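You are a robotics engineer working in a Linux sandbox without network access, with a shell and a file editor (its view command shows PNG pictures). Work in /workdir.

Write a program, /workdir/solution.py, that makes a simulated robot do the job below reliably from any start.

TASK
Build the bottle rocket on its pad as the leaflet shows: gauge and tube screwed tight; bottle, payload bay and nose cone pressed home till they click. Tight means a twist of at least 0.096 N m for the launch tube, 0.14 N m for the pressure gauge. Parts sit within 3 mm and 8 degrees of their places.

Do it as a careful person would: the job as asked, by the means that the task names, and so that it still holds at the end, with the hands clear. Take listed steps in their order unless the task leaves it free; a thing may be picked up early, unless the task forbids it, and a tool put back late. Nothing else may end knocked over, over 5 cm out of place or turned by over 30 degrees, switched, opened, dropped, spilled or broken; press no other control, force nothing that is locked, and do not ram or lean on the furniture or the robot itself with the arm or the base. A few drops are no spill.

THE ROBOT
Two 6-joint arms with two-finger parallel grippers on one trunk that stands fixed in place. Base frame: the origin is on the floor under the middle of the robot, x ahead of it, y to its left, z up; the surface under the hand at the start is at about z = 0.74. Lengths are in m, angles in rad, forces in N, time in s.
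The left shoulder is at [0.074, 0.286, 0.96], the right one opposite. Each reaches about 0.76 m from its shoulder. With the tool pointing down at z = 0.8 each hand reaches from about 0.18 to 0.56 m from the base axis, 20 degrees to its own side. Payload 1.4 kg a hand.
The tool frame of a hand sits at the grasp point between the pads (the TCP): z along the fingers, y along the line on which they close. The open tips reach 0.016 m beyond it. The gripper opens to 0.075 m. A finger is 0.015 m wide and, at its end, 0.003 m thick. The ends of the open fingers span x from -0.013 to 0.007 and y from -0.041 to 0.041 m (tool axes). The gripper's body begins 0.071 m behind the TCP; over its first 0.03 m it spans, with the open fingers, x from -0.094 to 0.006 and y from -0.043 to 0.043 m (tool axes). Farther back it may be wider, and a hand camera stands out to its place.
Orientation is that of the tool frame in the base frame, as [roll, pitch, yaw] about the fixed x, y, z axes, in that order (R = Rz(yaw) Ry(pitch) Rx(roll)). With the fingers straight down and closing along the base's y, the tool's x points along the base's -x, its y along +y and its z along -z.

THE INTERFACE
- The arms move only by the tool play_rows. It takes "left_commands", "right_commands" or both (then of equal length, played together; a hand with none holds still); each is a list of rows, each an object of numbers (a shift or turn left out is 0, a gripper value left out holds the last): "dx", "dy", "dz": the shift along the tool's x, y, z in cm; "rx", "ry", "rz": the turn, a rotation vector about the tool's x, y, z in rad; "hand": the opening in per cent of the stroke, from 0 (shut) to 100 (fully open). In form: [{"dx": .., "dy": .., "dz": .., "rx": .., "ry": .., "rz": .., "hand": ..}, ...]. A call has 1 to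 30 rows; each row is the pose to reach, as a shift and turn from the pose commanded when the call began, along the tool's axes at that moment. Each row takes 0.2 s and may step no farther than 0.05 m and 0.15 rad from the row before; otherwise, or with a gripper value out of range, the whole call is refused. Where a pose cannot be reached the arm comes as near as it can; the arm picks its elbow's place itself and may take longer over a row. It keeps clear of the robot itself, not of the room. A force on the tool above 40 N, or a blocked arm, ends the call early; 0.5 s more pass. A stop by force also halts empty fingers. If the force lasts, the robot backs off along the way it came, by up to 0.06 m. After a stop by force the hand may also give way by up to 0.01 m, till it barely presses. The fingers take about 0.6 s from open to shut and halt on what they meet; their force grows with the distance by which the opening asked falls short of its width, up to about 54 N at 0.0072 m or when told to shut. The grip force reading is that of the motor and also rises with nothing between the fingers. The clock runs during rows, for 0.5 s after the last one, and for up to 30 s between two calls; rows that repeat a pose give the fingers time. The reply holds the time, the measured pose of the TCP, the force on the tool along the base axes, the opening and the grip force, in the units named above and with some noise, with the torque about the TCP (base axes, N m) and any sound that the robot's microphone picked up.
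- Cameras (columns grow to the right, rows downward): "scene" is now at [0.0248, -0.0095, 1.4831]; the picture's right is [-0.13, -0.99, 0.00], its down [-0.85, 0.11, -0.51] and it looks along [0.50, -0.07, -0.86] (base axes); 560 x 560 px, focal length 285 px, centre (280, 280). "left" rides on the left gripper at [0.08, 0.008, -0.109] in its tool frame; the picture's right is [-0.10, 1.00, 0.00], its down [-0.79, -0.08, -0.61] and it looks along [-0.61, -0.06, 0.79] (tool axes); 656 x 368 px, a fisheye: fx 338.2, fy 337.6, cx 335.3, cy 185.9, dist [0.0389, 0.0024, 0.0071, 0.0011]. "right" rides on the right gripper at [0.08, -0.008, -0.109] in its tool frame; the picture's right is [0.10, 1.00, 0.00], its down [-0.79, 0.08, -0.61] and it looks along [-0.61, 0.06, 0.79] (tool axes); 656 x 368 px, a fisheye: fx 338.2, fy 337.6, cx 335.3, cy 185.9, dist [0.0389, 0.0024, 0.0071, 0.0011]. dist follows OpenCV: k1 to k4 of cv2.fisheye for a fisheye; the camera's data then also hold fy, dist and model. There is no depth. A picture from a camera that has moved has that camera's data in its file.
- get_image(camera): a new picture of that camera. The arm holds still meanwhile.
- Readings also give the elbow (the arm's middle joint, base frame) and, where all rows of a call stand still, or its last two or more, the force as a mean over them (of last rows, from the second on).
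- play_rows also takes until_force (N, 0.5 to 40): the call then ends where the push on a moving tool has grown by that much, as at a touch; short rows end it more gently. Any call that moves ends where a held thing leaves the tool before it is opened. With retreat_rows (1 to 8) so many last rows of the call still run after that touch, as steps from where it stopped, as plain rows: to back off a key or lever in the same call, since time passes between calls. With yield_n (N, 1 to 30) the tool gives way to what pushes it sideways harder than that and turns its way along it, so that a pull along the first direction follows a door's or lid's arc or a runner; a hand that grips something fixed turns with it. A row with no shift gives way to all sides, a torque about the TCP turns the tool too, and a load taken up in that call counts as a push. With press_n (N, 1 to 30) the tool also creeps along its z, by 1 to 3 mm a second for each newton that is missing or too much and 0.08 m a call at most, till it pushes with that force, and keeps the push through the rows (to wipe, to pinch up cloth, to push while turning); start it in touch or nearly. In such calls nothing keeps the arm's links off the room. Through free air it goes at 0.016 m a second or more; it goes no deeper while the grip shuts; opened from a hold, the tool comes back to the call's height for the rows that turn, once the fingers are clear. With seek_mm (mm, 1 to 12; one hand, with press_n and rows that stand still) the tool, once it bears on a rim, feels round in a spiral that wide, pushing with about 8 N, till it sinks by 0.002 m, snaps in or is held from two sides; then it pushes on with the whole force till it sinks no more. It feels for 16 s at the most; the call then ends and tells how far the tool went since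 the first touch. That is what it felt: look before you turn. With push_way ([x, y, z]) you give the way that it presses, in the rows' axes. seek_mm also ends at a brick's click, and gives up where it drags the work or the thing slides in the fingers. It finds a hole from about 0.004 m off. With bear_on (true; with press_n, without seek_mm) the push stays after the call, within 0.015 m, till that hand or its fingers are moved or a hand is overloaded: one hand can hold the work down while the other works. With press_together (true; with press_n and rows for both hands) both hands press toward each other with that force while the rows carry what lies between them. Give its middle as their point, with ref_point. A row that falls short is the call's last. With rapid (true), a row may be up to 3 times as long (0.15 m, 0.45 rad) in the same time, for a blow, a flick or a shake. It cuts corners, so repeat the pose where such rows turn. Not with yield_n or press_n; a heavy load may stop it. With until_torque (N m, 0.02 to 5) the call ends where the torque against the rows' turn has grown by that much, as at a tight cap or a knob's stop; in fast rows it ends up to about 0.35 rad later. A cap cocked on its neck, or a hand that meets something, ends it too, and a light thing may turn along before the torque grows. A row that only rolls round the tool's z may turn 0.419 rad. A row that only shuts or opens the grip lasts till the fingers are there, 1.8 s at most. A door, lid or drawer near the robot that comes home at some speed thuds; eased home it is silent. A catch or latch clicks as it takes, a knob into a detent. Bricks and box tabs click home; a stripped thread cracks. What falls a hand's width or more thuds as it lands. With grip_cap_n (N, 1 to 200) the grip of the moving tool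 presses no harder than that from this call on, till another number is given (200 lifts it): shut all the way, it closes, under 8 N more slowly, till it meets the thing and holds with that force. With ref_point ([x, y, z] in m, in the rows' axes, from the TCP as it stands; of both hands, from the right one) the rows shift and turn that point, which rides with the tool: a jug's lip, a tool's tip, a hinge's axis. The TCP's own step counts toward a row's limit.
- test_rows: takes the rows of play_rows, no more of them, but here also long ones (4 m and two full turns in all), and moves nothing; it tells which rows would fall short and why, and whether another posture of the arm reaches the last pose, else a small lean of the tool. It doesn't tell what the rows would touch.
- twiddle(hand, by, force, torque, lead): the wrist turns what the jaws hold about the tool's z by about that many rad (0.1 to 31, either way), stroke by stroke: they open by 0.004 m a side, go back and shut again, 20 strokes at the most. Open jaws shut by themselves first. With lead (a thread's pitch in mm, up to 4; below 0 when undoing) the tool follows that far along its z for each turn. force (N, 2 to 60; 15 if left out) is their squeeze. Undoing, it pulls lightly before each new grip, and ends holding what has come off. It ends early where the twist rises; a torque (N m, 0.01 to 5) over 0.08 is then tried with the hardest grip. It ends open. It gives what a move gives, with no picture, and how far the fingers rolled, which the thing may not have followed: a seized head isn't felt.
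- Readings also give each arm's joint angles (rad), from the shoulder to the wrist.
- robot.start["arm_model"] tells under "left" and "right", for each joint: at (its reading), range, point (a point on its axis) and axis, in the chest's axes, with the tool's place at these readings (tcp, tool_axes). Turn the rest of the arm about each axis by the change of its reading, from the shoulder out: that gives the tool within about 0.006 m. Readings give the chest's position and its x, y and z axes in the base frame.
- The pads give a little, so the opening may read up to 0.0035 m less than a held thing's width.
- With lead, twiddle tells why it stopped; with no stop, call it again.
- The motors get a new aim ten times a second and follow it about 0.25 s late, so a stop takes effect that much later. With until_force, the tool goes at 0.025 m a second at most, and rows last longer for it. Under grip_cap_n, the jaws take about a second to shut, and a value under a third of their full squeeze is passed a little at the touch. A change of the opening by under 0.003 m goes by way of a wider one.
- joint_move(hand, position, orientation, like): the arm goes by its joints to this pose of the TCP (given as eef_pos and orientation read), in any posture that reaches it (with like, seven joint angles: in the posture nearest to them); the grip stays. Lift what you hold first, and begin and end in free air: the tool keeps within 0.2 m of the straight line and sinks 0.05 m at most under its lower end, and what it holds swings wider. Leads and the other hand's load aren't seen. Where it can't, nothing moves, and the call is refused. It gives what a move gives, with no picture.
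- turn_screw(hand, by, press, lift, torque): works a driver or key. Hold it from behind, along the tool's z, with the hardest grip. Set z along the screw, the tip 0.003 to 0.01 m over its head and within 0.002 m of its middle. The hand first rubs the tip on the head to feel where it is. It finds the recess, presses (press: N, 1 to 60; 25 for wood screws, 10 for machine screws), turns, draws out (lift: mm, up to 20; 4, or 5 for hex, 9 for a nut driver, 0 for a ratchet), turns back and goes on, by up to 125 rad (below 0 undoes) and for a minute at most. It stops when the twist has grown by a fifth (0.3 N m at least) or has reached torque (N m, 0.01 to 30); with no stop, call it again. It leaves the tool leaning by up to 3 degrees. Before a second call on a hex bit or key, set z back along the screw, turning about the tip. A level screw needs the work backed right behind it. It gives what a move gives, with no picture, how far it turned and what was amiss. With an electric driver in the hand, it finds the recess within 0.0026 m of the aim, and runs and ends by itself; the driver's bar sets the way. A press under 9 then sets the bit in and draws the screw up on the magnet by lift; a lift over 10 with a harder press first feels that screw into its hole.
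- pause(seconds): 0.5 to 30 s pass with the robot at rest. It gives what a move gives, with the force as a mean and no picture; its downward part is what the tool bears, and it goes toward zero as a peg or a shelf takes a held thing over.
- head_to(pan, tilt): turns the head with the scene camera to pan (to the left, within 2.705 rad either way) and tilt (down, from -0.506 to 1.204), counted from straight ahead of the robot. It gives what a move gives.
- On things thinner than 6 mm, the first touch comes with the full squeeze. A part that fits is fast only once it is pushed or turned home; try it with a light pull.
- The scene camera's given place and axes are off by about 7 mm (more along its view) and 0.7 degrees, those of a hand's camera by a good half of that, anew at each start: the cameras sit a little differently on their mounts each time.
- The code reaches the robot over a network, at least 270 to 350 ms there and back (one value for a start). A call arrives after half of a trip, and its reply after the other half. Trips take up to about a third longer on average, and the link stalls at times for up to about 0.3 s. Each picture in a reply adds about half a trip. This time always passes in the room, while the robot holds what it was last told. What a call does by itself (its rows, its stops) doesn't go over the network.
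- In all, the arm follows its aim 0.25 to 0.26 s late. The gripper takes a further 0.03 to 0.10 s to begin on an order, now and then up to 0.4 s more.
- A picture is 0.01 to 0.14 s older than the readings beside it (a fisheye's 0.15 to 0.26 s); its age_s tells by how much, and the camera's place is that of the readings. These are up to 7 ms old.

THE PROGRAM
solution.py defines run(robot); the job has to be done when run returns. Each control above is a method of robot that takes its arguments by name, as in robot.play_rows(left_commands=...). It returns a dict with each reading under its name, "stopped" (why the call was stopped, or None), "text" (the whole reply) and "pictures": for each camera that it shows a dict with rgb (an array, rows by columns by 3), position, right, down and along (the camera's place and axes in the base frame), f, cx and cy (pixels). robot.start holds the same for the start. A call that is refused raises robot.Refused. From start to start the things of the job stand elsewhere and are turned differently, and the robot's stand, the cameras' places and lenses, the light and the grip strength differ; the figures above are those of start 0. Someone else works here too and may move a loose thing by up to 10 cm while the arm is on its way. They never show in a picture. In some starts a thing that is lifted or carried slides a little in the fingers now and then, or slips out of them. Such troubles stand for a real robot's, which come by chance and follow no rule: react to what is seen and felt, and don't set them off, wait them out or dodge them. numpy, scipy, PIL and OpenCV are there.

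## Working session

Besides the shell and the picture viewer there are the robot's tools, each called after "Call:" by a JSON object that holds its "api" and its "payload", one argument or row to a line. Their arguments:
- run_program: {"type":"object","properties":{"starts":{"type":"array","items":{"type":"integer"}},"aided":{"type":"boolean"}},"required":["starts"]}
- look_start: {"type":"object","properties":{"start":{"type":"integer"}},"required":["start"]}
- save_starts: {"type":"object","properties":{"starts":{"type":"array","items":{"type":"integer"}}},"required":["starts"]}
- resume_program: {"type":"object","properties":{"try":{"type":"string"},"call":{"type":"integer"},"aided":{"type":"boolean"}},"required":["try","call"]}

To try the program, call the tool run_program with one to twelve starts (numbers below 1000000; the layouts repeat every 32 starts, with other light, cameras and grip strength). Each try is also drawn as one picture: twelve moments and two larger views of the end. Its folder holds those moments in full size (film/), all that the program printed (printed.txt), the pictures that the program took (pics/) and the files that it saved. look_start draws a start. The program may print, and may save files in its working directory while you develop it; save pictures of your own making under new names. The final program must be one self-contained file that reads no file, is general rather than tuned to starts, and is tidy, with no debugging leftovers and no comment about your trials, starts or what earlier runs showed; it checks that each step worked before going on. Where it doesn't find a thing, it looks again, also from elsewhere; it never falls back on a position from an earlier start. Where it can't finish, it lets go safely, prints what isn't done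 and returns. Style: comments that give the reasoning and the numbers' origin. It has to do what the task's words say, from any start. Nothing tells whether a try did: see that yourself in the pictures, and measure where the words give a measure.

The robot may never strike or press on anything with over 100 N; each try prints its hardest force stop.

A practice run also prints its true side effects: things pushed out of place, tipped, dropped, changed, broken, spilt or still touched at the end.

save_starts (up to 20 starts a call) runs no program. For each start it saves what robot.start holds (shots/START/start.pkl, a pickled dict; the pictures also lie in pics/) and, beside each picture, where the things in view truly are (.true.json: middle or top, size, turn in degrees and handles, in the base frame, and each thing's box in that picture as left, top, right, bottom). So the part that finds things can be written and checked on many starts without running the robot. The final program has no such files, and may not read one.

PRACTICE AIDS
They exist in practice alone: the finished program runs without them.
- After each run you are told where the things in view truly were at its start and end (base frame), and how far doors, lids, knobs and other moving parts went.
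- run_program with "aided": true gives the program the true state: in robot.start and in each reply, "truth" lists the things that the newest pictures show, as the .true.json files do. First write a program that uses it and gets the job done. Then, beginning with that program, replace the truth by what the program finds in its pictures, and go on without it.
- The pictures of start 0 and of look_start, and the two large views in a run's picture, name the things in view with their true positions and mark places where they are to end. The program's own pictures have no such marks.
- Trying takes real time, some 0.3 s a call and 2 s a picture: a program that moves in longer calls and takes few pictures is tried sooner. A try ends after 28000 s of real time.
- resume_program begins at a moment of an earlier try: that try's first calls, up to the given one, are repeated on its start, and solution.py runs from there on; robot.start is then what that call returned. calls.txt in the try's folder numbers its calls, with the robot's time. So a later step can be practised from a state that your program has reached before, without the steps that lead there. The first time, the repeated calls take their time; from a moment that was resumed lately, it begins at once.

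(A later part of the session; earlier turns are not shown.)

```bash
cd /workdir && cat src/d_arm_model.py src/h_space.py src/i_arm.py src/k_scout.py
```

```text
# ---------------------------------------------------------------------------
# The arms' kinematics
# ---------------------------------------------------------------------------

# Link lengths and joint ranges are those of robot.start["arm_model"]. The angles here are the
# right arm's six moving joints; the left arm is the same arm on the other side.
DOWN = np.diag([-1.0, 1.0, -1.0])
UPPER_ARM, FOREARM, WRIST_LINK = 0.264, np.array([0.245, 0, 0.06]), 0.074
WRIST = np.array([-0.044, 0, -0.1663])      # where the last two axes meet, in the tool's frame
# The elbow is kept from straightening fully, and from folding the hand into the upper arm.
JOINT_LOW = np.array([-1.9, -1.51, 0.36, -1.51, 0.35, -2.03])
JOINT_HIGH = np.array([1.9, 2.03, 2.66, 1.51, 2.79, 2.03])


def shoulder(side):
    return np.array([0.06, 0.3 * side, 0.96])


def pointing(yaw, tilt):
    """The tool's axes with the fingers leaning from straight down by tilt, toward yaw."""
    return rot_z(yaw) @ rot_y(-tilt) @ DOWN


def forward(side, q):
    """A point on each joint's axis, these axes, and the tool's pose."""
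    q = np.moveaxis(q, -1, 0)
    R0 = rot_z(q[0])
    R1, R2 = R0 @ rot_y(q[1]), R0 @ rot_y(q[1] + q[2] - TURN / 4)
    R3 = R0 @ rot_y(q[1] + q[2] + q[3] - TURN / 2)
    R4 = R3 @ rot_x(TURN / 4 - q[4])
    R5 = R4 @ rot_z(-q[5]) @ DOWN
    links = [shoulder(side) + 0 * R0[..., 0], 0.02 * R0[..., 0], UPPER_ARM * R1[..., 2],
             R2 @ FOREARM, -WRIST_LINK * R3[..., 2], 0 * R0[..., 0]]
    points = np.cumsum(np.stack(links, -2), -2)
    axes = np.stack([R0[..., 2], R0[..., 1], R0[..., 1], R0[..., 1], -R3[..., 0], R5[..., 2]], -2)
    return points, axes, frame(points[..., 5, :] - R5 @ WRIST, R5)


def inverse(side, T):
    """The joint angles for a pose of the tool; out of reach, the elbow comes out straight."""
    wrist = carry(T, WRIST) - shoulder(side)
    q0 = heading(wrist)
    M = rot_z(-q0) @ T[..., :3, :3] @ DOWN
    pitch = np.arctan2(M[..., 0, 2], M[..., 2, 2])
    aside = -np.arcsin(np.clip(M[..., 1, 2], -1, 1))
    N = rot_x(-aside) @ rot_y(-pitch) @ M
    out = norm(wrist[..., :2]) - 0.02 + WRIST_LINK * np.sin(pitch)
    high = wrist[..., 2] + WRIST_LINK * np.cos(pitch)
    a, b = UPPER_ARM, norm(FOREARM)
    bend = np.arccos(np.clip((out ** 2 + high ** 2 - a * a - b * b) / (2 * a * b), -1, 1))
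    q1 = np.arctan2(out, high) - np.arctan2(b * np.sin(bend), a + b * np.cos(bend))
    q2 = bend + math.atan2(FOREARM[2], FOREARM[0])
    return np.stack([q0, q1, q2, pitch - q1 - q2 + TURN / 2, TURN / 4 - aside,
                     -heading(N[..., 0])], -1)


def slack(q):
    """How far the nearest joint is from the end of its range."""
    return np.minimum(q - JOINT_LOW, JOINT_HIGH - q).min(-1)


def weight_torques(q):
    """Roughly the torques, in N m, that the arm's own weight puts on joints 1 to 4."""
    _, q1, q2, q3, q4, _ = np.moveaxis(q, -1, 0)
    pitch = q1 + q2 + q3 - TURN / 2
    third = -np.sin(pitch) * (0.8 + 0.53 * np.sin(q4))
    second = third + 17.6 * (FOREARM[0] * np.sin(q1 + q2) - FOREARM[2] * np.cos(q1 + q2))
    return np.stack([second + 7.5 * np.sin(q1), second, third,
                     0.53 * np.cos(pitch) * np.cos(q4)], -1)


# ---------------------------------------------------------------------------
# Keeping clear of things
# ---------------------------------------------------------------------------

ROOMY = 0.035       # clearances are not told apart beyond this
STROKE = 0.075      # the gripper's full opening


def finger_balls():
    """Balls (x, y, z, radius) that fill the finger on the +y side."""
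    balls = []
    for z in (13.7, 8, 1, -7, -15, -24, -34, -45, -55):
        front, back, inner, outer, thin = (np.interp(-z, -FINGER[:, 0], c) for c in FINGER.T[1:])
        for share in np.linspace(0, 1, math.ceil((front - back) / (9 - min(z, 0) / 8)) + 1):
            r = (outer + share * (thin - outer) - inner) / 2
            balls.append((front - r + share * (back - front + 2 * r), inner + r, z, r))
    return np.array(balls) * MM


FINGER_BALLS = finger_balls()
# The gripper's body, its motor, the camera and its stalk; all are 4 mm larger than life.
BODY_BALLS = np.array(
    [(x, y, -84, 22) for x in (-78, -56, -32, -10) for y in (-38, -13, 13, 38)]
    + [(-44, 0, z, 42) for z in (-125, -160)] + [(80, y, -110, 19) for y in (-7, 7)]
    + [(x, 0, -128 + x / 5, 12) for x in (5, 25, 45, 62)]) * MM


def hand_balls(gap, load=np.zeros((0, 4))):
    """The hand's balls and those of its load, for an opening or for each of a stack of openings."""
    balls = np.vstack([BODY_BALLS, load, FINGER_BALLS, FINGER_BALLS * [1, -1, 1, 1]])
    side = np.repeat([0, 0.5, -0.5], [len(BODY_BALLS) + len(load), len(FINGER_BALLS), len(FINGER_BALLS)])
    return balls + np.multiply.outer(gap, np.outer(side, [0, 1, 0, 0]))


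def link_balls(points):
    """Balls along the forearm and the wrist."""
    share = np.linspace(0, 1, 6)[:, None]
    line = points[..., 2:3, :] * (1 - share) + points[..., 3:4, :] * share
    line = np.concatenate([line, points[..., 4:5, :]], -2)
    return np.concatenate([line, np.full(line.shape[:-1] + (1,), 0.055)], -1)


def placed(T, balls):
    centres = carry(T, balls[..., :3])
    return np.concatenate([centres, np.broadcast_to(balls[..., 3:], centres.shape[:-1] + (1,))], -1)


def room_between(a, b):
    """The narrowest gap between two sets of balls."""
    return (cdist(a[:, :3], b[:, :3]) - a[:, 3:] - b[:, 3]).min()


class Space:
    """What one arm has to keep clear of."""

    def __init__(self, world, arm, ignore=(), loaded=False, other_arm=True):
        self.arm = arm
        self.solids = [(inv(t.pose()), t.shape) for t in world.things if t.known()
                       and not any(t.rides_on(n) for n in (*ignore, arm))] + [(np.eye(4), TRUNK)]
        self.load = np.vstack([np.zeros((0, 4))] + [np.pad(carry(t.local, t.shape.skin), ((0, 0), (0, 1)))
                                                    for t in world.things if loaded and t.parent is arm])
        other = world.arms[world.arms[0] is arm]
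        self.other = np.vstack([link_balls(other.points), placed(other.tool, BODY_BALLS[::3]),
                                [[*other.tool[:3, 3], 0.05]]]) if other_arm else np.zeros((0, 4))

    def clearance(self, q, gap, grazing=False):
        """How far the arm stays from everything, for each of a stack of joint readings.

        With grazing, the fingertips may come down to the table."""
        points, _, tool = self.arm.chain(q)
        balls = np.concatenate([link_balls(points), placed(tool, hand_balls(gap, self.load))], 1)
        centres, radii = balls[..., :3].reshape(-1, 3), balls[..., 3].ravel()
        room = centres[:, 2] - radii - TABLE
        if grazing:
            room[(radii < 0.005) & (room > -0.0015)] += 0.01
        room = np.minimum(room, ROOMY)
        for T, shape in self.solids:
            middle = carry(inv(T), shape.centre)
            near = np.flatnonzero(centres[:, 2] - radii < middle[2] + shape.radius + ROOMY)
            near = near[norm(centres[near] - middle) - radii[near] < shape.radius + ROOMY]
            if len(near):
                room[near] = np.minimum(room[near], shape.distance(carry(T, centres[near])) - radii[near])
        room = room.reshape(len(q), -1).min(1)
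        coarse = balls[:, ::3]
        if len(self.other):
            apart = norm(coarse[:, :, None, :3] - self.other[:, :3]) - self.other[:, 3] - 0.02
            room = np.minimum(room, (apart.min(2) - coarse[..., 3]).min(1))
        # The arm's own foot is a column 0.05 m in radius under its shoulder.
        camera = carry(tool, BODY_BALLS[18, :3]) - shoulder(self.arm.side)
        return np.minimum(room, np.where(camera[:, 2] < 0.08, norm(camera[:, :2]) - 0.07, ROOMY))

    def sweep(self, a, b):
        """Joint readings from a to b, close enough together for nothing to slip between them."""
        return np.linspace(a, b, 2 + int(self.length(a, b) / 0.008))

    @staticmethod
    def length(a, b):
        """About how far the hand's farthest point goes; the figures are each joint's lever."""
        return norm((a - b) * [0.5, 0.5, 0.4, 0.24, 0.18, 0.12])

    def stops(self, start, goal):
        """Where a path may turn: above and behind both of its ends, and high over the table."""
        arm, poses = self.arm, []
        for q in (start, goal):
            T = arm.chain(q)[2]
            back, home = -T[:3, 2], -level(q[0])
            poses += [shifted(T, way * far) for far in (0.03, 0.07, 0.13, 0.2)
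                      for way in (UP, back, unit(UP + home), unit(UP + 3 * home))]
        for bearing in np.linspace(start[0], goal[0], 3):
            poses += [frame(shoulder(arm.side) + out * level(bearing) + up * UP, pointing(bearing, tilt))
                      for out, up, tilt in ((0.3, 0, 0.1), (0.45, 0.03, 0.55), (0.33, 0.17, 0.5),
                                            (0.48, 0.17, 0.9))]
        stops = arm.solve(np.array(poses))
        return np.vstack([start, goal, stops[slack(stops) > 0.03]])

    def path(self, goal, gap):
        """The shortest way by some stops that keeps clear, as closely spaced joint readings."""
        stops = self.stops(self.arm.q, goal)
        ends, at_ends = self.arm.chain(stops[:2])[2][:, :3, 3], self.clearance(stops[:2], gap)

        def spare(q, wanted):
            """Near its ends a path can't be asked for more room than the ends have."""
            away = norm(self.arm.chain(q)[2][:, None, :3, 3] - ends)
            asked = at_ends - 0.0015 + wanted * 10 * np.maximum(away - 0.05, 0)
            return self.clearance(q, gap) - np.minimum(wanted, asked.min(1))

        for wanted in (0.025, 0.008):
            cost = self.length(stops[:, None], stops) + 0.03
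            bad = spare(stops, wanted) < 0
            cost[bad] = cost[:, bad] = 0
            proved = set()
            for _ in range(120):
                _, before = dijkstra(cost, indices=1, return_predecessors=True)
                if before[0] < 0:
                    break
                route = [0]
                while route[-1] != 1:
                    route.append(before[route[-1]])
                legs = list(zip(route, route[1:]))
                for i, j in legs:
                    if (i, j) not in proved and spare(self.sweep(stops[i], stops[j]), wanted).min() < 0:
                        cost[i, j] = cost[j, i] = 0
                        break
                    proved.add((i, j))
                else:
                    return np.vstack([self.sweep(stops[i], stops[j])[1:] for i, j in legs])
        raise Trouble(f'no clear way for the {self.arm.name} arm')


# ---------------------------------------------------------------------------
# Moving an arm
# ---------------------------------------------------------------------------

class Arm(ArmModel):
    """The poses given to these methods are where the tool is to be in truth."""

    def __init__(self, robot, state, name, start):
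        super().__init__(state, name, start)
        self.robot = robot
        self.command = self.reading
        self.lead = np.zeros(6)     # what is added to a command, against sag and friction
        self.opening = STROKE
        self.parked = False
        self.stopped, self.heard = None, ''

    def play(self, commands, **options):
        """Play poses as the motors count them. Returns False if that was stopped on the way."""
        self.parked = False
        for first in range(0, len(commands), 30):
            batch = commands[first:first + 30]
            steps = inv(self.command) @ np.array(batch)
            rows = [dict(zip(('dx', 'dy', 'dz', 'rx', 'ry', 'rz', 'hand'),
                             map(float, (*100 * D[:3, 3], *rotvec(D), 100 * self.opening / STROKE))))
                    for D in steps]
            reply = self.robot.play_rows(**{f'{self.name}_commands': rows}, **options)
            self.read(reply)
            self.command = batch[-1]
            self.heard += str(reply.get('heard') or '')
            self.stopped = reply['stopped'] or ('out of reach' in reply['text'] and 'out of reach')
            if self.stopped:
                self.command = self.reading
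                return False
        return True

    def follow(self, q, pace=0.045, hold=0, **options):
        """Go along joint readings, at most pace (one figure, or one for each) in a row's time."""
        poses = np.concatenate([[self.command], nudged(forward(self.side, q)[2], self.lead)])
        steps = inv(poses[:-1]) @ poses[1:]
        pace = np.broadcast_to(pace, len(q))
        # A row may step 0.05 m and 0.15 rad; slow rows turn more slowly too.
        time = np.r_[0, np.cumsum(np.maximum(
            norm(steps[:, :3, 3]) / pace, norm(rotvec(steps)) / np.minimum(0.13, 8 * pace)) + 1e-9)]
        commands = []
        for t in np.linspace(0, time[-1], math.ceil(time[-1]) + 1)[1:]:
            i = min(np.searchsorted(time, t), len(q)) - 1
            share = (t - time[i]) / (time[i + 1] - time[i])
            commands.append(nudged(poses[i], share * offset(poses[i], poses[i + 1])))
        return self.play(commands + commands[-1:] * hold, **options)

    def reach(self, poses):
        q = self.solve(np.array(poses))
        if slack(q).min() < 0:
            raise Trouble(f'out of the {self.name} arm\'s reach')
        return q

    def line(self, T, pace=0.015):
        """Go straight to T."""
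        if not self.follow(self.reach([T]), pace):
            raise Trouble(f'the {self.name} arm was stopped: {self.stopped}')

    def settle(self, T, across=0.001, along=0.002, tries=4, pace=0.015):
        """Go straight to T, and correct until the readings agree: across and along the upright.
        The height is corrected only once, as the fingers may be standing on something."""
        self.line(T, pace)
        for again in range(tries):
            miss = offset(self.tool, T)
            if norm(miss[:2]) < across and (abs(miss[2]) < along or again) and norm(miss[3:]) < 0.012:
                return
            self.trim(T, [0.9, 0.9, 0 if again else 0.9, 0.7, 0.7, 0.7])
            self.line(T, pace)

    def trim(self, T, share=0.9, point=None):
        """From now on, make up for a share of the tool's miss of T, as it shows at some point."""
        miss = offset(self.tool, T)
        lever = np.zeros(3) if point is None else point - self.tool[:3, 3]
        miss[:3] += np.cross(miss[3:], lever)
        miss *= share
        miss[:3] -= np.cross(miss[3:], lever)
        self.lead = np.clip(self.lead + miss, -LEAD_LIMIT, LEAD_LIMIT)

    def press(self, T, point, force):
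        """With the tool at T, bear down on a point with so many N.

        Each joint is sent as far beyond as its share of the load calls for. A command that merely
        lay lower would also push outward, and cock the part."""
        torques = np.cross(self.axes, point - self.points) @ (-force * UP)
        if not self.follow(self.reach([T]) + torques / STIFFNESS, 0.008, hold=1):
            raise Trouble(f'the {self.name} arm was stopped: {self.stopped}')

    def grip(self, opening, squeeze=None):
        """Bring the fingers to an opening, pressing with no more than a squeeze in N on the way."""
        self.opening = min(opening, STROKE)
        self.play([self.command] * (6 if squeeze else 2), **({'grip_cap_n': squeeze} if squeeze else {}))

    def roll_lag(self):
        """By how much the last joint trails its command, clockwise."""
        return (inverse(self.side, self.command) - self.q)[5]

    def ease(self):
        """Stop pushing against whatever the hand has met."""
        self.line(self.tool)


LEAD_LIMIT = six(10, 10, 14, 2, 2, 2)       # more than sag and friction call for
STIFFNESS = np.array([120, 120, 120, 45, 11, 11])   # of the joints, in N m for each rad of lag


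# ---------------------------------------------------------------------------
# Looking and moving about
# ---------------------------------------------------------------------------

class Scout:
    def __init__(self, robot):
        self.robot = robot
        self.world = World(robot.start, functools.partial(Arm, robot))
        self.arms, self.parts = self.world.arms, self.world.parts

    def look(self, arm, *focus, widely=False):
        picture = self.robot.get_image(camera=arm.name)['pictures'][arm.name]
        return self.world.study(picture, arm.camera, focus, widely)

    def look_closely(self, *focus):
        """Look with each hand that is out over the table."""
        scores = {}
        for arm in self.arms:
            if not arm.parked:
                self.look(arm, *focus)
                scores.update({t: max(s, scores.get(t, -1)) for t, s in self.world.scores.items()})
        self.world.scores = scores

    def other(self, arm):
        return self.arms[self.arms[0] is arm]

    def look_from_above(self):
        for arm in self.arms:
            self.park(arm)
        picture = self.robot.get_image(camera='scene')['pictures']['scene']
        self.world.head.local = camera_pose(picture)
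        return self.world.study(picture, self.world.head_camera)

    def travel(self, arm, T):
        """Go to T by a clear way, the other arm having made room."""
        self.park(self.other(arm))
        self.move(arm, T)

    def move(self, arm, T):
        space = Space(self.world, arm, loaded=True)
        gap = max(arm.gap, arm.opening)
        q = space.path(arm.reach([T])[0], gap)
        arm.lead = np.array([0, 0, SAG, 0, 0, 0])
        if not arm.follow(q, np.clip(0.005 + 1.2 * space.clearance(q, gap), 0.008, 0.045)):
            raise Trouble(f'the {arm.name} arm was stopped: {arm.stopped}')

    def park(self, arm):
        if not arm.parked and not any(thing.parent is arm for thing in self.world.things):
            self.move(arm, self.post(arm, 65, 0.27, 1.0, 10, 65))
            arm.parked = True

    @staticmethod
    def post(arm, bearing, out, z, tilt, facing):
        """A pose by bearing and distance from the shoulder; degrees count to the arm's own side."""
        place = shoulder(arm.side) + out * level(arm.side * bearing * DEG)
        return frame([*place[:2], z], pointing(arm.side * facing * DEG, tilt * DEG))

    def lend_an_eye(self, arm, thing, moves):
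        """Bring the other hand's camera to where it sees a held thing's foot across the view of
        the holding hand, which tells depth poorly. It leaves room for some moves of that hand."""
        helper, foot = self.other(arm), thing.place()
        way, far, dip, aside, tilt = np.array(list(itertools.product(
            np.arange(0, 360, 15) * DEG, (0.2, 0.25, 0.3, 0.36), np.array([15, 25, 35, 45]) * DEG,
            np.array([-35, 0, 35]) * DEG, np.array([10, 22, 34, 46]) * DEG))).T
        rays = np.cos(dip)[:, None] * level(way) - np.sin(dip)[:, None] * UP
        tools = frame(foot - far[:, None] * rays, pointing(way + aside, tilt)) @ frame(-helper.camera.local[:3, 3])
        x, y, z = np.einsum('nij,ni->jn', (tools @ helper.camera.local)[:, :3, :3], rays)
        across, down = abs(np.arctan2(x, z)) / DEG, np.arctan2(y, z) / DEG
        # The fingers fill the middle of the picture's lower half.
        shown = (across < 38) & (down > -20) & (down < np.where(across > 26, 8, -9))
        q = helper.solve(tools)
        able = shown & (slack(q) > 0.15)
        rays, far, tools, q = rays[able], far[able], tools[able], q[able]
        if not len(q):
            return
        space = Space(self.world, helper)
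        space.other = np.vstack([space.other + [*move, 0] for move in (np.zeros(3), *moves)])
        worth = norm(np.cross(rays, unit(foot - arm.camera.place()))) / (far + 0.1)
        bodies = arm.bodies(helper.camera) + [(t.shape, t.pose(), t) for t in self.world.things
                                              if t.known() and t is not thing]
        points, best = carry(thing.pose(), thing.shape.skin), []
        for i in np.argsort(-worth):
            if len(best) < 25 and space.clearance(q[i:i + 1], helper.gap)[0] > 0.025:
                eye = (tools[i] @ helper.camera.local)[:3, 3]
                hidden = cast(bodies, eye, unit(points - eye))[0] < norm(points - eye) - 0.003
                best.append((worth[i] * (1 - hidden.mean()), i))
        for worth, i in sorted(best)[:-4:-1]:
            with contextlib.suppress(Trouble):
                note(f'helper worth {worth:.1f} far {far[i]}') #DEV
                return self.move(helper, tools[i])

    def survey(self):
        """Find everything. Seeing the same things from many postures also tells the arms' errors."""
        world = self.world
        self.polls = {} #DEV
        self.robot.head_to(pan=0, tilt=0.95)
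        views = [self.look_from_above()]
        for arm, post in itertools.product(self.arms, SURVEY):
            for kind in LANDMARKS:
                if not self.parts[kind].found:
                    world.find(self.parts[kind], views[-1:], SURE, fallen=False)
            self.travel(arm, self.post(arm, *post))
            views.append(self.look(arm, widely=True))
        for kind in TELLTALES:
            if kind in self.parts and self.parts[kind].parent is None:
                world.find(self.parts[kind], views, SEEN / 2, fallen=False)
                self.polls[kind] = world.polls #DEV

    def seek(self, thing):
        """Find a thing, if it has been lost sight of: from above, then from ever more sides.
        Whatever else is missing is sought along with it."""
        if thing.known():
            return
        note(f'=== seek {thing.kind}') #DEV
        views = [self.look_from_above()]
        last = thing.last_place if thing.last_place is not None else self.parts['pad'].place()
        posts = sorted(((arm, self.post(arm, *post)) for arm in self.arms for post in SURVEY),
                       key=lambda p: norm(carry(p[1], [-0.08, 0, 0.2]) - last))
        for arm, T in posts:
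            try:
                self.travel(arm, shifted(T, 0.02 * UP))
            except Trouble:
                continue
            views.append(self.look(arm))
            for lost in self.world.things * (len(views) % 2):
                if not lost.found and lost.kind != 'rocket':
                    self.world.find(lost, views, SEEN if len(views) < 12 else 0.7 * SEEN)
                    note('  find', lost.kind, self.world.polls, lost.parent and lost.parent.kind) #DEV
            if thing.known():
                return
        raise Trouble(f'the {thing.kind} is not to be seen')


SAG = 0.003
LANDMARKS = ('pad', 'rack', 'stand', 'can', 'collar', 'nose')
SURVEY = [(45, 0.2, 0.97, 0, 20), (15, 0.38, 0.97, 4, -60), (-30, 0.43, 0.97, 12, -55),
          (0, 0.36, 1.0, 28, -5), (-15, 0.32, 0.97, 0, 10), (-45, 0.2, 0.97, 0, 5)]
```

```bash
cd /workdir && cat src/j_plan.py
```

```text
# ---------------------------------------------------------------------------
# Choosing grips, and routes for a thing that one grip can't take all the way
# ---------------------------------------------------------------------------

@dataclass
class Grip:
    pose: np.ndarray    # the tool in the thing's frame
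    point: np.ndarray   # the middle between the pads, in the thing's frame
    width: float        # the opening that is read when the thing is held
    opening: float      # the opening with which the fingers pass over it
    back: float         # how far the tool draws back along its z to be clear of it
    cost: float


# Where each kind is best held, in mm: the point's x and height, the way that the tool leans
# (degrees), how far toward the fingertips the point lies from the TCP, the least height of the tips
# (they stay over the table and over the rim of what the part sinks into), the part's width there,
# and the lean that suits best.
HOLDS = dict(
    gauge=[(0, 22, 0, 5, 9, 40, 10)],
    tube=[(0, 80, 0, 3, 60, 20, 10)],
    seal=[(0, 4, 0, 12, 0.5, 33, 10)],
    collar=[(0, 40, 0, 3, 20, 48, 15)],
    can=[(0, 52, 45, 4, 30, 61, 20)],
    fin=[(30, 42, 180, 3, 20, 4, 30), (38, 34, 180, 6, 20, 4, -10), (27, 40, 0, 3, 20, 4, -40)],
    bottle=[(0, 115, 0, 3, 80, 52, 30)],
    bay=[(0, 14, 0, 5, 3, 60, 15)],
    ballast=[(0, 13.5, 0, 12.5, 10.3, 43, 10)],
    chute=[(0, 22, 0, 5, 9, 27, 15)],
    nose=[(0, 36, 0, 8, 12, 59, 20)])
# Other places by which a part can be held if it has fallen or is hard to get at: the point's x and
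# height, the axes of a tool that would come straight down there, and the width.
ODD_HOLDS = dict(
    gauge=[(0, z, DOWN, width) for z, width in ((17, 40), (25, 40), (6, 23))],
    tube=[(0, z, DOWN, 20) for z in (25, 47, 75)],
    seal=[(0, z, DOWN, 33) for z in (3, 5)],
    collar=[(0, z, DOWN, 48) for z in (12, 26, 41)],
    can=[(0, z, rot_z(45 * DEG) @ DOWN, 61) for z in (9, 31, 55)],
    fin=[(22, 30, DOWN, 4), (42, 18, DOWN, 4), (27.5, 8, rot_z(TURN / 4) @ DOWN, 55),
         (27.5, 16, rot_z(TURN / 4) @ DOWN, 55), (6, 32, rot_x(TURN / 4), 64)],
    bottle=[(0, z, DOWN, 52) for z in (72, 95, 120)],
    bay=[(0, z, DOWN, width) for z, width in ((6, 60), (19, 60), (29, 52))],
    ballast=[(0, z, DOWN, 43) for z in (4, 9, 14)],
    chute=[(0, z, DOWN, 27) for z in (8, 17, 26)],
    nose=[(0, z, DOWN, 59) for z in (10, 26, 42)])
# The squeeze in N: gentle for what is hollow or soft, hard for the thin tube that has to be screwed.
SQUEEZE = dict(gauge=20, tube=45, seal=4, collar=10, can=15, fin=20, bottle=12, bay=20, ballast=20,
               chute=10, nose=15)


def tried_grip(kind, pose, point, width, spare, cost):
    """A list with that grip, if the hand then touches the thing with its pads alone."""
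    shape = SHAPES[kind]
    balls = placed(pose, hand_balls(min(width + 3, 1.1 * width) * MM))
    back = np.clip(0.028 - carry(inv(pose), shape.corners)[:, 2].min(), 0.04, 0.085)
    # The pads give by about 1 mm, and the bottle a little itself. The seal is squeezed by 1.6 mm:
    # at 0.44 N a mm that holds it, yet leaves it round enough to pass over the tube.
    read = width - dict(bottle=3, seal=1.6, fin=0.4, tube=2).get(kind, 0.8)
    grip = Grip(pose, point, read * MM, min((width + spare) * MM, STROKE), back, cost)
    return [grip] if (shape.distance(balls[:, :3]) - balls[:, 3]).min() > 0 else []


@functools.cache
def good_grips(kind):
    grips = []
    tips = np.array([(x, 0, FINGER[0, 0]) for x in FINGER[0, 1:3]]) * MM
    for (x, z, facing, depth, lowest, width, best), tilt in itertools.product(HOLDS[kind], range(-40, 71, 10)):
        # A shallow grip is taken nearer to the corner of the tips that hangs lowest.
        within = np.array([4 * math.sin(tilt * DEG) * (depth > 10), 0, depth]) * MM
        point = np.array([x, 0, z]) * MM
        pose = frame(point, pointing(facing * DEG, tilt * DEG)) @ frame(-within)
        pose[2, 3] += max(0, lowest * MM - carry(pose, tips)[:, 2].min())
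        grips += tried_grip(kind, pose, point, width, 16, min(0.5 * ((tilt - best) / 40) ** 2, 1.5))
    return grips


@functools.cache
def odd_grips(kind):
    """Grips from all sides, out to the very tips; a round part holds even a little short of its middle."""
    grips = []
    for (x, z, axes, width), tilt in itertools.product(ODD_HOLDS[kind], range(-175, 181, 5)):
        pads = [(0, 4, 0), (0, 9, 0.3), (0, 12.5, 0.8), (4, 13, 1.2), (-3.5, 13, 1.2)]
        if kind != 'fin' and 30 < tilt < 70:
            pads += [(aside, 15 + 0.08 * width, 3) for aside in (-4, 0)]
        point = np.array([x, 0, z]) * MM
        off_centre = norm(point - SHAPES[kind].centre) / 0.04
        for aside, depth, cost in pads * (tilt % 15 == 0 or 40 < tilt < 60):
            pose = frame(point, axes @ rot_y(tilt * DEG)) @ frame([-aside * MM, 0, -depth * MM])
            grips += tried_grip(kind, pose, point, width, 9, 1.5 + cost + off_centre)
    return grips


def likenesses(kind):
    """The turns about its own axis that make no difference to a thing."""
    return np.arange(0, TURN, dict(fin=TURN, can=TURN / 4).get(kind, SPIN_STEP))


def spun(T, angle):
    return T @ frame(R=rot_z(angle))


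SPIN_STEP = 10 * DEG
LIFT = 0.03         # takes any part out of its holder


@dataclass
class Fit:
    """How a part goes onto its base. Heights are those of its foot over its seat, in m."""
    mouth: float        # where the close fit begins
    clear: float        # where it is above everything
    play: float         # how far off it may be at the mouth and still go in
    rests: float = 0    # where the hand leaves off lowering it
    push: float = 3     # the force, in N, with which it is pressed down there
    shove: float = 4    # the force with which it is helped on if it sticks before that
    snaps: bool = False


SET_DOWN, INTO_RACK = Fit(0.011, 0.004, 0.004, push=1), Fit(0.009, 0.009, 0.0015, push=1)
HOVER = 0.018


@dataclass
class Station:
    """A pose in which a thing is taken or left, and what that costs with each arm and grip."""
    pose: np.ndarray
    cost: np.ndarray    # by arm and grip
    spin: np.ndarray    # by arm and grip: the best turn of the thing about its own axis
    base: Thing = None  # what it rests on there
    fit: Fit = None
    giver: Arm = None   # for a station in the air: the arm that hands the thing to the other
    turn: float = 0     # how far the base has to be turned first


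class Router:
    """Plans how one thing gets from where it is to where it belongs."""

    def __init__(self, world, thing, held_by=None, odd=False):
        """held_by is the grip in which the thing is now. With odd, odd grips may be used to take it."""
        self.world, self.thing, self.in_hand = world, thing, bool(held_by)
        extra = []
        if held_by:
            extra = [dataclasses.replace(held_by, pose=inv(thing.local), cost=0)]
        elif odd:
            self.grips = odd_grips(thing.kind)
            costs = self.source().cost + [grip.cost for grip in self.grips]
            best = {}       # for each arm and each way of the tool
            for arm, i in zip(*np.unravel_index(np.argsort(costs, None)[:np.isfinite(costs).sum()], costs.shape)):
                best.setdefault((arm, *self.grips[i].pose[:3, 1:3].ravel().round(2)), i)
            extra = [self.grips[i] for i in set(best.values())]
        self.grips = good_grips(thing.kind) + extra

    def costs(self, poses, rise):
        """What it costs each arm to hold the thing at some poses with each grip, to draw back from
        there, and to lift it. The cost grows from 0 as a joint nears its end or the hand an obstacle."""
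        grips = self.grips
        tools = poses[..., None, :, :] @ np.array([grip.pose for grip in grips])
        back = tools @ frame([[0, 0, -grip.back] for grip in grips])
        gaps = np.broadcast_to([grip.opening for grip in grips], tools.shape[:-2])
        costs = np.full((2, *gaps.shape), np.inf)
        for arm, cost in zip(self.world.arms, costs):
            space = Space(self.world, arm, [self.thing], other_arm=False)
            q = arm.solve(np.array([tools, back, shifted(tools, rise * UP)]))
            # Near a straight elbow, a few mm more of reach take a great deal of its range.
            margin = np.minimum(slack(q), 0.5 * (q[..., 2] - 0.45)).min(0)
            able = (margin > 0.02) & (tools[..., 2, 2] < 0.5)
            if able.any():
                q = q[:, able]
                room = np.min([space.clearance(k, gaps[able], grazing=True) for k in q], 0)
                cost[able] = (np.where(room > 0.001, (np.maximum(0.012 - room, 0) / 0.007) ** 2, np.inf)
                              + (np.maximum(0.3 - margin[able], 0) / 0.2) ** 2
                              + 0.3 * (q[0, :, 4] - TURN / 4) ** 2 + 0.08 * q[0, :, 5] ** 2)
        # After a setback the costs are shaken up, so that the same thing is not tried over and over.
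        setbacks = self.world.setbacks
        return costs + max(setbacks - 1, 0) * np.random.default_rng(setbacks).random(costs.shape)

    def station(self, pose, base=None, fit=SET_DOWN, spins=None, to_turn=False):
        """With to_turn, the hand should be able to go on clockwise from there."""
        spins = likenesses(self.thing.kind) if spins is None else spins
        costs = self.costs(spun(pose, spins), max(LIFT, fit.clear + HOVER))
        if to_turn:
            easy = costs < costs.min((0, 1, 2)) + 3
            run = np.cumprod([np.roll(easy, k, 1) for k in range(1, 16)], 0).sum(0) * SPIN_STEP
            costs += 1.5 / (run + 0.3)
        return Station(pose, costs.min(1), spins[costs.argmin(1)], base, fit)

    def source(self):
        pose = self.thing.pose()
        if self.in_hand:
            cost = np.full((2, len(self.grips)), np.inf)
            cost[self.world.arms.index(self.thing.parent), -1] = 0
            return Station(pose, cost, cost)
        return self.station(pose)

    def spots(self):
        """Some free places on the table, well within the area in which things have stood."""
        world, thing = self.world, self.thing
        hull = ConvexHull(np.array(world.footprint)).equations
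        points = grid(np.subtract(*AREA), (np.array(AREA[1]) / 0.01).astype(int), 0.02).reshape(-1, 2)
        points = points[(points @ hull[:, :2].T + hull[:, 2]).max(1) < 0]
        points = np.c_[points, np.full(len(points), TABLE)]
        solids = Space(world, world.arms[0], [thing]).solids
        room = np.min([shape.distance(carry(T, points + z * UP))
                       for T, shape in solids for z in (0.01, 0.06)], 0)
        spots = []
        for i in np.argsort(-np.minimum(room, 0.09) + 0.02 * points[:, 0]):
            if room[i] > thing.shape.high[0] + 0.02 and all(norm(points[i] - p) > 0.055 for p in spots):
                spots.append(points[i])
        return spots[:24]

    def relays(self):
        """Ever more places where the thing might be set down for a new grip."""
        world, kind = self.world, self.thing.kind
        yield []
        if kind == 'fin':
            rack = world.parts['rack']
            taken = [fin.place() for fin in world.fins if fin.known() and fin.parent not in world.arms]
            yield [self.station(T, rack, INTO_RACK) for T in rack.pose() @ np.array(RACK_SLOTS)
                   if all(norm(T[:3, 3] - p) > 0.02 for p in taken)]
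        spots, step = self.spots(), dict(fin=45, can=30).get(kind, 360)
        spins = likenesses(kind)[::1 if step < 360 else 2]
        yield [self.station(frame(p, rot_z(yaw * DEG)), spins=spins)
               for p in spots for yaw in range(0, 90 if kind == 'can' else 360, step)]
        arms = np.arange(2)[:, None] + np.zeros(len(self.grips))
        yield [Station(None, np.where(arms == i, HANDOVER_COST, np.inf), arms * 0, giver=arm)
               for i, arm in enumerate(world.arms)]

    def route(self, goals):
        """The first leg of the cheapest route to one of some stations."""
        stations = [self.source(), *goals]
        for more in self.relays():
            stations += more
            leg = self.first_leg(stations, len(goals))
            if leg.cost < 2 * LEG_COST + 1.5:
                return leg
        while leg.end and leg.end.giver:
            leg.meeting = self.meeting(leg.arm, leg.grip, leg.then)
            if leg.meeting:
                break
            leg.end.cost[self.world.arms.index(leg.arm), [grip is leg.grip for grip in self.grips]] = np.inf
            leg = self.first_leg(stations, len(goals))
        return leg

    def first_leg(self, stations, goals):
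        """Of the cheapest route from the first station to one of the next so many."""
        price = np.array([grip.cost / 2 for grip in self.grips])
        only_good = np.where(np.arange(len(price)) < len(good_grips(self.thing.kind)), 0, np.inf)
        arrive = np.float32([station.cost + price for station in stations])
        leave = np.float32([np.where(self.world.arms[0] is s.giver, [[np.inf], [0]], [[0], [np.inf]]) + price
                            if s.giver else s.cost + price for s in stations])
        leave[1:] += only_good
        legs = np.array([(arrive + cost).min((1, 2)) for cost in leave]) + LEG_COST
        legs[1:1 + goals] = np.inf
        total, before = dijkstra(np.where(legs < np.inf, legs, 0), indices=0, return_predecessors=True)
        stops = [1 + total[1:1 + goals].argmin()]
        if total[stops[0]] == np.inf:
            return Leg(np.inf)
        while before[stops[0]]:
            stops.insert(0, before[stops[0]])
        at = np.unravel_index((leave[0] + arrive[stops[0]]).argmin(), leave[0].shape)
        end, then, goal = (stations[stop] for stop in (stops[0], stops[:2][-1], stops[-1]))
        return Leg(total[stops[-1]], self.world.arms[at[0]], self.grips[at[1]], stations[0].spin[at],
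                   end, end.spin[at], then, goal)

    def meeting(self, giver, held_by, then):
        """How an arm can hand the thing to the other, for the way on to a station: the pose of the
        giver's tool, and the taker's grip with its turn about the thing's axis. None if it can't."""
        taker = self.world.arms[self.world.arms[0] is giver]
        theirs = placed(held_by.pose, hand_balls(np.array([held_by.width, held_by.opening])))
        theirs = np.vstack([*theirs, theirs[1] - [*held_by.pose[:3, 2] * 0.02, 0]])
        takes = []
        for grip, onward in zip(good_grips(self.thing.kind), then.cost[self.world.arms.index(taker)]):
            for spin in likenesses(self.thing.kind)[::3 if self.thing.kind != 'can' else 1] if onward < np.inf else ():
                pose = spun(np.eye(4), spin) @ grip.pose
                own = np.vstack([placed(pose @ frame([0, 0, -back]), hand_balls(gap))
                                 for back, gap in ((0, grip.width), (0, grip.opening), (0.02, grip.opening))])
                room = room_between(own, theirs)
                if room > 0.002:
                    takes.append((grip, spin, inv(held_by.pose) @ pose,
                                  grip.cost + onward + (max(0.012 - room, 0) / 0.007) ** 2))
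        if not takes:
            return None
        tools = np.array([frame(place, pointing(-giver.side * yaw * DEG, tilt * DEG) @ rot_z(roll * DEG))
                          for place in MEETING_PLACES for yaw in (20, 45, 70, 95) for tilt in (15, 40, 65, 90)
                          for roll in range(-120, 121, 30)])
        q = giver.solve(tools)
        tools, q = tools[slack(q) > 0.15], q[slack(q) > 0.15]
        meets = tools[:, None] @ np.array([take[2] for take in takes])
        r = taker.solve(np.array([meets, meets @ frame([0, 0, -0.08])]))
        margin = np.minimum(slack(r).min(0), slack(q)[:, None])
        costs = (np.where(margin > 0.1, (np.maximum(0.5 - margin, 0) / 0.3) ** 2, np.inf)
                 + [take[3] for take in takes] + 5 * tools[:, None, 2, 3])
        spaces = [Space(self.world, arm, [self.thing], other_arm=False) for arm in (giver, taker)]
        for i, j in zip(*np.unravel_index(np.argsort(costs, None)[:min(np.isfinite(costs).sum(), 300)], costs.shape)):
            links = link_balls(giver.chain(q[i])[0]), link_balls(taker.chain(r[0, i, j])[0])
            hands = placed(tools[i], BODY_BALLS), placed(meets[i, j], BODY_BALLS)
            if min(spaces[0].clearance(q[i:i + 1], STROKE).min(), spaces[1].clearance(r[:, i, j], STROKE).min(),
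                   room_between(np.vstack([links[0], hands[0]]), links[1]),
                   room_between(links[0], hands[1])) > 0.02:
                return tools[i], *takes[j][:2]
        return None

    def swing(self, angle):
        """How best to take hold of the thing to turn it about its axis: the arm, the grip, the turn
        of the thing at which to begin, and how much of angle is done in one stroke."""
        thing, step = self.thing, math.copysign(SPIN_STEP, angle)
        around = np.arange(0, TURN, SPIN_STEP)
        costs = self.costs(spun(thing.pose(), around), 0)
        starts = np.rint(likenesses(thing.kind) / SPIN_STEP).astype(int)
        count = min(math.ceil(angle / step), 18)
        ahead = costs[:, (starts + np.arange(count + 1)[:, None] * int(np.sign(angle))) % len(around)]
        # What rides on the thing turns with the hand, so it need only be missed at the start.
        riders = self.world.group(thing)[1:]
        for (i, start), (j, grip) in itertools.product(enumerate(starts), enumerate(self.grips * bool(riders))):
            balls = placed(spun(thing.pose(), around[start]) @ grip.pose, hand_balls(grip.opening))
            room = min((r.shape.distance(carry(inv(r.pose()), balls[:, :3])) - balls[:, 3]).min() for r in riders)
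            ahead[:, :, i, j] += np.inf if room < 0.001 else (max(0.008 - room, 0) / 0.005) ** 2
        done = np.minimum(np.arange(1, count + 1) * SPIN_STEP, abs(angle))
        worst = np.maximum.accumulate(ahead, 1)[:, 1:]
        total = worst + [grip.cost for grip in self.grips] + (1.5 * min(abs(angle), 3) / done)[:, None, None]
        a, n, i, j = np.unravel_index(total.argmin(), total.shape)
        if total[a, n, i, j] == np.inf:
            raise Trouble(f'no way to turn the {thing.kind}')
        return self.world.arms[a], self.grips[j], around[starts[i]], math.copysign(done[n], angle)


@dataclass
class Leg:
    cost: float             # of the whole route
    arm: Arm = None
    grip: Grip = None
    taken_at: float = 0     # the turn about the thing's own axis with which the grip is taken
    end: Station = None
    left_at: float = 0      # the same where it is left
    then: Station = None    # the station after that
    goal: Station = None
    meeting: tuple = None   # if the leg ends in the air: see Router.meeting()


LEG_COST, HANDOVER_COST = 2.5, 1.5
MEETING_PLACES = [(x, y, z) for x in (0.33, 0.42) for y in (-0.1, 0.1) for z in (0.93, 1.06)]
```

```bash
cd /workdir && cat src/l_hands.py
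```

```text
# ---------------------------------------------------------------------------
# Taking, lowering, turning and letting go
# ---------------------------------------------------------------------------

@dataclass
class Seat:
    """The place that a thing is to take: at local on a base, or in the room if there is none."""
    thing: Thing
    base: Thing
    local: np.ndarray
    fit: Fit
    aside: np.ndarray = 0       # where it is being tried, counted from where it seems to be
    asked: float = 0            # the height to which it has last been sent

    def pose(self):
        return self.base.pose() @ self.local if self.base else self.local

    def there(self):
        """The thing's pose, counted from the seat."""
        return inv(self.pose()) @ self.thing.pose()

    def height(self):
        return self.there()[2, 3]

    def tool(self, height):
        """Where the tool is when the thing that it holds is so high over the seat."""
        return shifted(self.pose() @ frame(height * UP), self.aside) @ inv(self.thing.local)

    def haunts(self):
        """Poses on the base in which a thing that is missed may turn up: home, or caught on the mouth."""
        return [shifted(self.local, height * UP) for height in (0, self.fit.mouth) if self.base]

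    def guesses(self):
        """Offsets at which to try the thing: the likeliest first, and each beyond the others' play."""
        yield np.zeros(3)
        J = pose_twists(-self.thing.place())[:2] @ self.thing.jacobian()
        if self.base:
            J -= pose_twists(-self.thing.place())[:2] @ self.base.jacobian()
        variances, ways = np.linalg.eigh(J @ self.thing.state.P @ J.T + (0.5 * MM) ** 2 * np.eye(2))
        steps = np.array(list(itertools.product(range(-3, 4), repeat=2))) * 1.4 * self.fit.play
        for step in steps[np.argsort(norm(steps / np.sqrt(variances)))][:11]:
            yield np.r_[ways @ step, 0]


class Hands(Scout):
    def __init__(self, robot):
        super().__init__(robot)
        self.grip = None    # the grip that was taken last
        for thing in self.parts['tube'], *self.world.fins:
            thing.seat = Seat(thing, thing.parent, thing.local, INTO_RACK)

    def held(self):
        return next((thing for thing in self.world.things if thing.parent in self.arms), None)

    @staticmethod
    def holds(arm, grip):
        """Whether the fingers have stopped where the thing's width should stop them."""
        return abs(arm.gap - grip.width) < min(0.003, 0.6 * grip.width)

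    def take(self, thing, arm, grip, spin):
        """Close the hand on a thing. It is looked at on the way, as it may have been moved."""
        planned = thing.pose()

        def aim(back):
            return spun(thing.pose(), spin) @ grip.pose @ frame([0, 0, -back])

        arm.opening = grip.opening
        self.travel(arm, aim(grip.back))
        for back in (grip.back, 0):
            self.look(arm, thing)
            if thing.parent not in self.arms and self.world.scores.get(thing, 1) < (0.1 if thing.parent else 0.2):
                self.doubt(thing)
                raise Trouble(f'the {thing.kind} is not where it was')
            if norm(offset(planned, thing.pose()) / six(15, 15, 15, 20, 20, 20)) > 1:
                raise Trouble(f'the {thing.kind} has moved')
            if back:
                arm.settle(aim(back), 0.002, 0.004, 2)
                arm.line(aim(0.012))
                arm.trim(aim(0.012))
            arm.settle(aim(0), pace=0.004)
        if thing.kind == 'seal' and not thing.parent:
            arm.press(aim(0), arm.tool[:3, 3], 1.5)     # it is so flat that the tips have to touch the table
        self.shut(thing, arm, grip, spin)

    def doubt(self, thing):
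        """Have a thing sought anew, unless it is in a hand or part of the rocket."""
        if thing.known() and thing.parent not in self.arms and not thing.built:
            self.world.lose(thing)

    def shut(self, thing, arm, grip, spin):
        # The rubber seal has to stay round, so the fingers stop as soon as they hold it.
        arm.grip(grip.width if thing.kind == 'seal' else 0, SQUEEZE[thing.kind])
        note(f'gap {arm.gap * 1e3:.1f}') #DEV
        if not self.holds(arm, grip):
            self.release(arm, grip)
            self.doubt(thing)
            raise Trouble(f'the {thing.kind} is not well between the fingers')
        # The pads centre the thing between them and square it to their faces.
        seen, meant = inv(arm.tool) @ spun(thing.pose(), spin), inv(grip.pose)
        point = carry(meant, grip.point)
        local = shifted(swung(meant, point, rot_y(offset(meant, seen)[4])),
                        (carry(seen, grip.point) - point) * [1, 0, 1])
        for rider in self.world.things:
            if rider.parent is thing:
                rider.local = frame(R=rot_z(-spin)) @ rider.local
        thing.put(arm, local, six(1, 0.4, 1, 0.7, 2, 0.7), point)
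        self.grip = grip

    @staticmethod
    def release(arm, grip):
        arm.grip(grip.opening)
        arm.line(arm.tool @ frame([0, 0, -grip.back]), 0.012)

    def hand_over(self, thing, tool, grip, spin):
        """Hold a thing out at a pose of the tool, and take it from there with the other hand."""
        giver, held_by = thing.parent, self.grip
        self.travel(giver, tool)
        self.watch(thing)
        self.take(thing, self.other(giver), grip, spin)
        self.release(giver, held_by)
        self.park(giver)
        self.watch(thing)

    def watch(self, thing, base=None):
        """Look at a held thing, and at its base. It may have slid up or down the pads, or tipped."""
        arm, grip = thing.parent, self.grip
        gone = not self.holds(arm, grip)
        if not gone:
            up = arm.tool[2, :3]
            thing.blur(six(0.2, 0.1, 0.6, 0.1, 0.7, 0.1), carry(thing.local, grip.point),
                       rot_y(math.atan2(up[0], up[2])))
            self.look_closely(thing, *[base] * bool(base))
            # The fingers don't close on the seal's going, so only the pictures tell of that.
            slid = norm(carry(grip.pose @ thing.local, grip.point) - grip.point)
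            gone = thing.kind == 'seal' and (self.world.scores.get(thing, 1) < 0.13 or slid > 0.01)
        if gone:
            self.world.lose(thing)
            self.release(arm, grip)
            raise Trouble(f'the {thing.kind} is no longer between the fingers')
        if base and self.world.scores.get(base, 1) < UNSEEN:
            if self.world.scores.get(self.parts['pad'], 1) < SEEN:
                self.doubt(self.parts['pad'])
            raise Trouble(f'the {base.kind} is not where it was')

    def lift(self, thing, height=LIFT):
        """Lift a held thing; if it is still on its seat, then until it is clear of that."""
        arm, seat = thing.parent, thing.seat
        if seat and norm(seat.there()[:2, 3]) < 0.025:
            height = max(height, seat.fit.clear + HOVER - seat.height())
        arm.line(shifted(arm.tool, (height + 2 * SAG) * UP), 0.01)
        self.watch(thing)

    def lower(self, seat):
        """Bring a held thing over its seat and down into it. Where it meets a rim, it is lifted
        off and tried a little to one side: the joints stick too much for it to be rubbed in."""
        thing, fit, arm = seat.thing, seat.fit, seat.thing.parent
        arm.heard = ''
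        self.travel(arm, seat.tool(fit.clear + HOVER))
        self.watch(thing, seat.base)
        thing.seat = seat
        for seat.asked in np.linspace(fit.clear + 0.012, min(fit.mouth, fit.clear) + 0.008,
                                      2 + int(abs(fit.clear - fit.mouth) / 0.02)):
            arm.line(seat.tool(seat.asked))
            arm.trim(seat.tool(seat.asked), 0.7)
        if seat.base:
            down = (fit.rests - seat.height()) * UP
            self.lend_an_eye(arm, thing, [down, down - self.grip.back * arm.tool[:3, 2], 0.02 * UP])
        for seat.aside in seat.guesses():
            if seat.base:
                self.align(seat)
            if self.sink(seat):
                return
            # On turning back, the joints' friction swallows some 8 mm of the command.
            arm.line(seat.tool(fit.mouth + 0.02), 0.01)
            seat.asked = fit.mouth + 0.009
            arm.line(seat.tool(seat.asked))
            # Meeting the rim may have pushed it askew.
            thing.blur(six(1, 0.1, 1.5, 0.3, 4, 0.3), carry(thing.local, self.grip.point))
        raise Trouble(f'the {thing.kind} does not go in')

    @staticmethod
    def creep(seat, step, share):
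        """Send the hand a step lower than before, so that no joint turns back. Returns by how much the
        thing's foot misses the seat's axis; a share of that is made up for from then on."""
        thing, arm = seat.thing, seat.thing.parent
        seat.asked -= step
        arm.line(seat.tool(seat.asked), 0.006)
        aim = seat.tool(seat.height())
        arm.trim(aim, share * np.array([1, 1, 0, 0.5, 0.5, 0.5]), thing.place())
        note(f'  to {seat.asked * 1e3:.1f} h {seat.height() * 1e3:.1f} off', (thing.place() - (aim @ thing.local)[:3, 3])[:2] * 1e3, offset(aim, arm.tool)[3:] / DEG, 'F', arm.force, arm.heard) #DEV
        return norm((aim @ thing.local)[:2, 3] - thing.place()[:2])

    def align(self, seat):
        """Steer the thing's foot to about 3 mm over the mouth."""
        fit = seat.fit
        for i in range(8):
            if i in (0, 2):
                self.watch(seat.thing, seat.base)
            miss = self.creep(seat, np.clip(0.5 * (seat.height() - fit.mouth - 0.004), 0.0003, 0.004), 0.7)
            over = seat.height() - fit.mouth
            if i > 1 and (over < 0.0005 or over < 0.007 and miss < min(0.5 * fit.play, 0.0006)):
                break
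        note(f'aligned {seat.thing.kind} in {i} aside', seat.aside * 1e3, 'miss %.1f' % (miss * 1e3), 'h %.1f' % (seat.height() * 1e3)) #DEV

    def sink(self, seat):
        """Lower the thing while it follows, then press it. Returns whether it has gone all the way."""
        thing, fit, arm = seat.thing, seat.fit, seat.thing.parent
        behind, went = 0, 1
        # In free air, too, the hand stops up to 3 mm short of a step or beyond it.
        while seat.height() > fit.rests + 0.001 and (behind < 0.005 or went > 0.0015):
            before = seat.height()
            step = min(0.004 if before > fit.mouth - 0.004 else 0.008, before - fit.rests + 0.001)
            self.creep(seat, step, 0.5 * (before > fit.mouth + 0.005))
            went = before - seat.height()
            behind = max(behind + step - went, 0)
        if seat.height() > max(fit.mouth - 0.003, fit.rests + 0.003):
            return False
        for _ in range(10):
            before = seat.height()
            force = fit.push if before < fit.rests + 0.002 else fit.shove
            if force:
                arm.press(seat.tool(before), thing.place(), force)
                note(f'  press h {seat.height() * 1e3:.1f} off', offset(seat.tool(seat.height()), arm.tool) / six(*[1] * 6), 'F', arm.force, arm.heard) #DEV
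            if seat.height() > before - 0.0015:
                break
        return self.click_home(seat) if fit.snaps else not fit.shove or seat.height() < fit.rests + 0.004

    def click_home(self, seat):
        """Press a part ever harder until it has clicked and is down. Returns whether it is.

        A pull would tell nothing: the rocket stands loose on its tube and would come along."""
        thing, arm = seat.thing, seat.thing.parent
        for force in (11, 16, 22):
            if seat.height() > 0.012 or 'snap' in arm.heard and seat.height() < 0.0015:
                break
            arm.press(seat.tool(seat.height()), thing.place(), force)
            note(f'  click {force} h {seat.height() * 1e3:.1f} F', arm.force, arm.heard) #DEV
        return seat.height() < (0.006 if 'snap' in arm.heard else 0.002)

    def let_go(self, seat):
        """Open the hand, draw it back, and see where the thing has come to rest."""
        arm = seat.thing.parent
        arm.ease()
        self.leave(seat)
        self.draw_back(arm, seat.thing)

    def draw_back(self, arm, thing):
        arm.line(arm.tool @ frame([0, 0, -self.grip.back]), 0.012)
        self.look_closely(thing)

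    def leave(self, seat):
        """Open the hand. The thing is taken to stay upright over its seat, turned as it was held."""
        there = seat.there()
        seat.thing.parent.grip(self.grip.opening)
        if seat.base:
            shift, sigma = np.clip(there[2, 3], 0, 0.006) / 2 * UP, six(0.8, 0.8, 4, 1.5, 1.5, 1.5)
        else:
            shift, sigma = seat.local[:3, :3] @ there[:3, 3] * [1, 1, 0], six(2, 2, 0.1, 0, 0, 2)
        seat.thing.put(seat.base, spun(shifted(seat.local, shift), heading(there[:3, 0])), sigma)

    @staticmethod
    def arc(arm, start, axis, angle, sink=0.0):
        """The joint readings that swing the tool from start about the z of axis, sinking on the way."""
        shares = np.linspace(0, 1, int(abs(angle) / 0.05) + 2)[1:]
        return arm.reach([shifted(swung(start, axis[:3, 3], rot(axis[:3, 2] * angle * k)), -sink * k * UP)
                          for k in shares])

    @staticmethod
    def turned(start, end, about):
        """The turn about the upright from one pose to another; it is taken to be near about."""
        return wrap(heading((end @ inv(start))[:3, 0]) - about) + about
```

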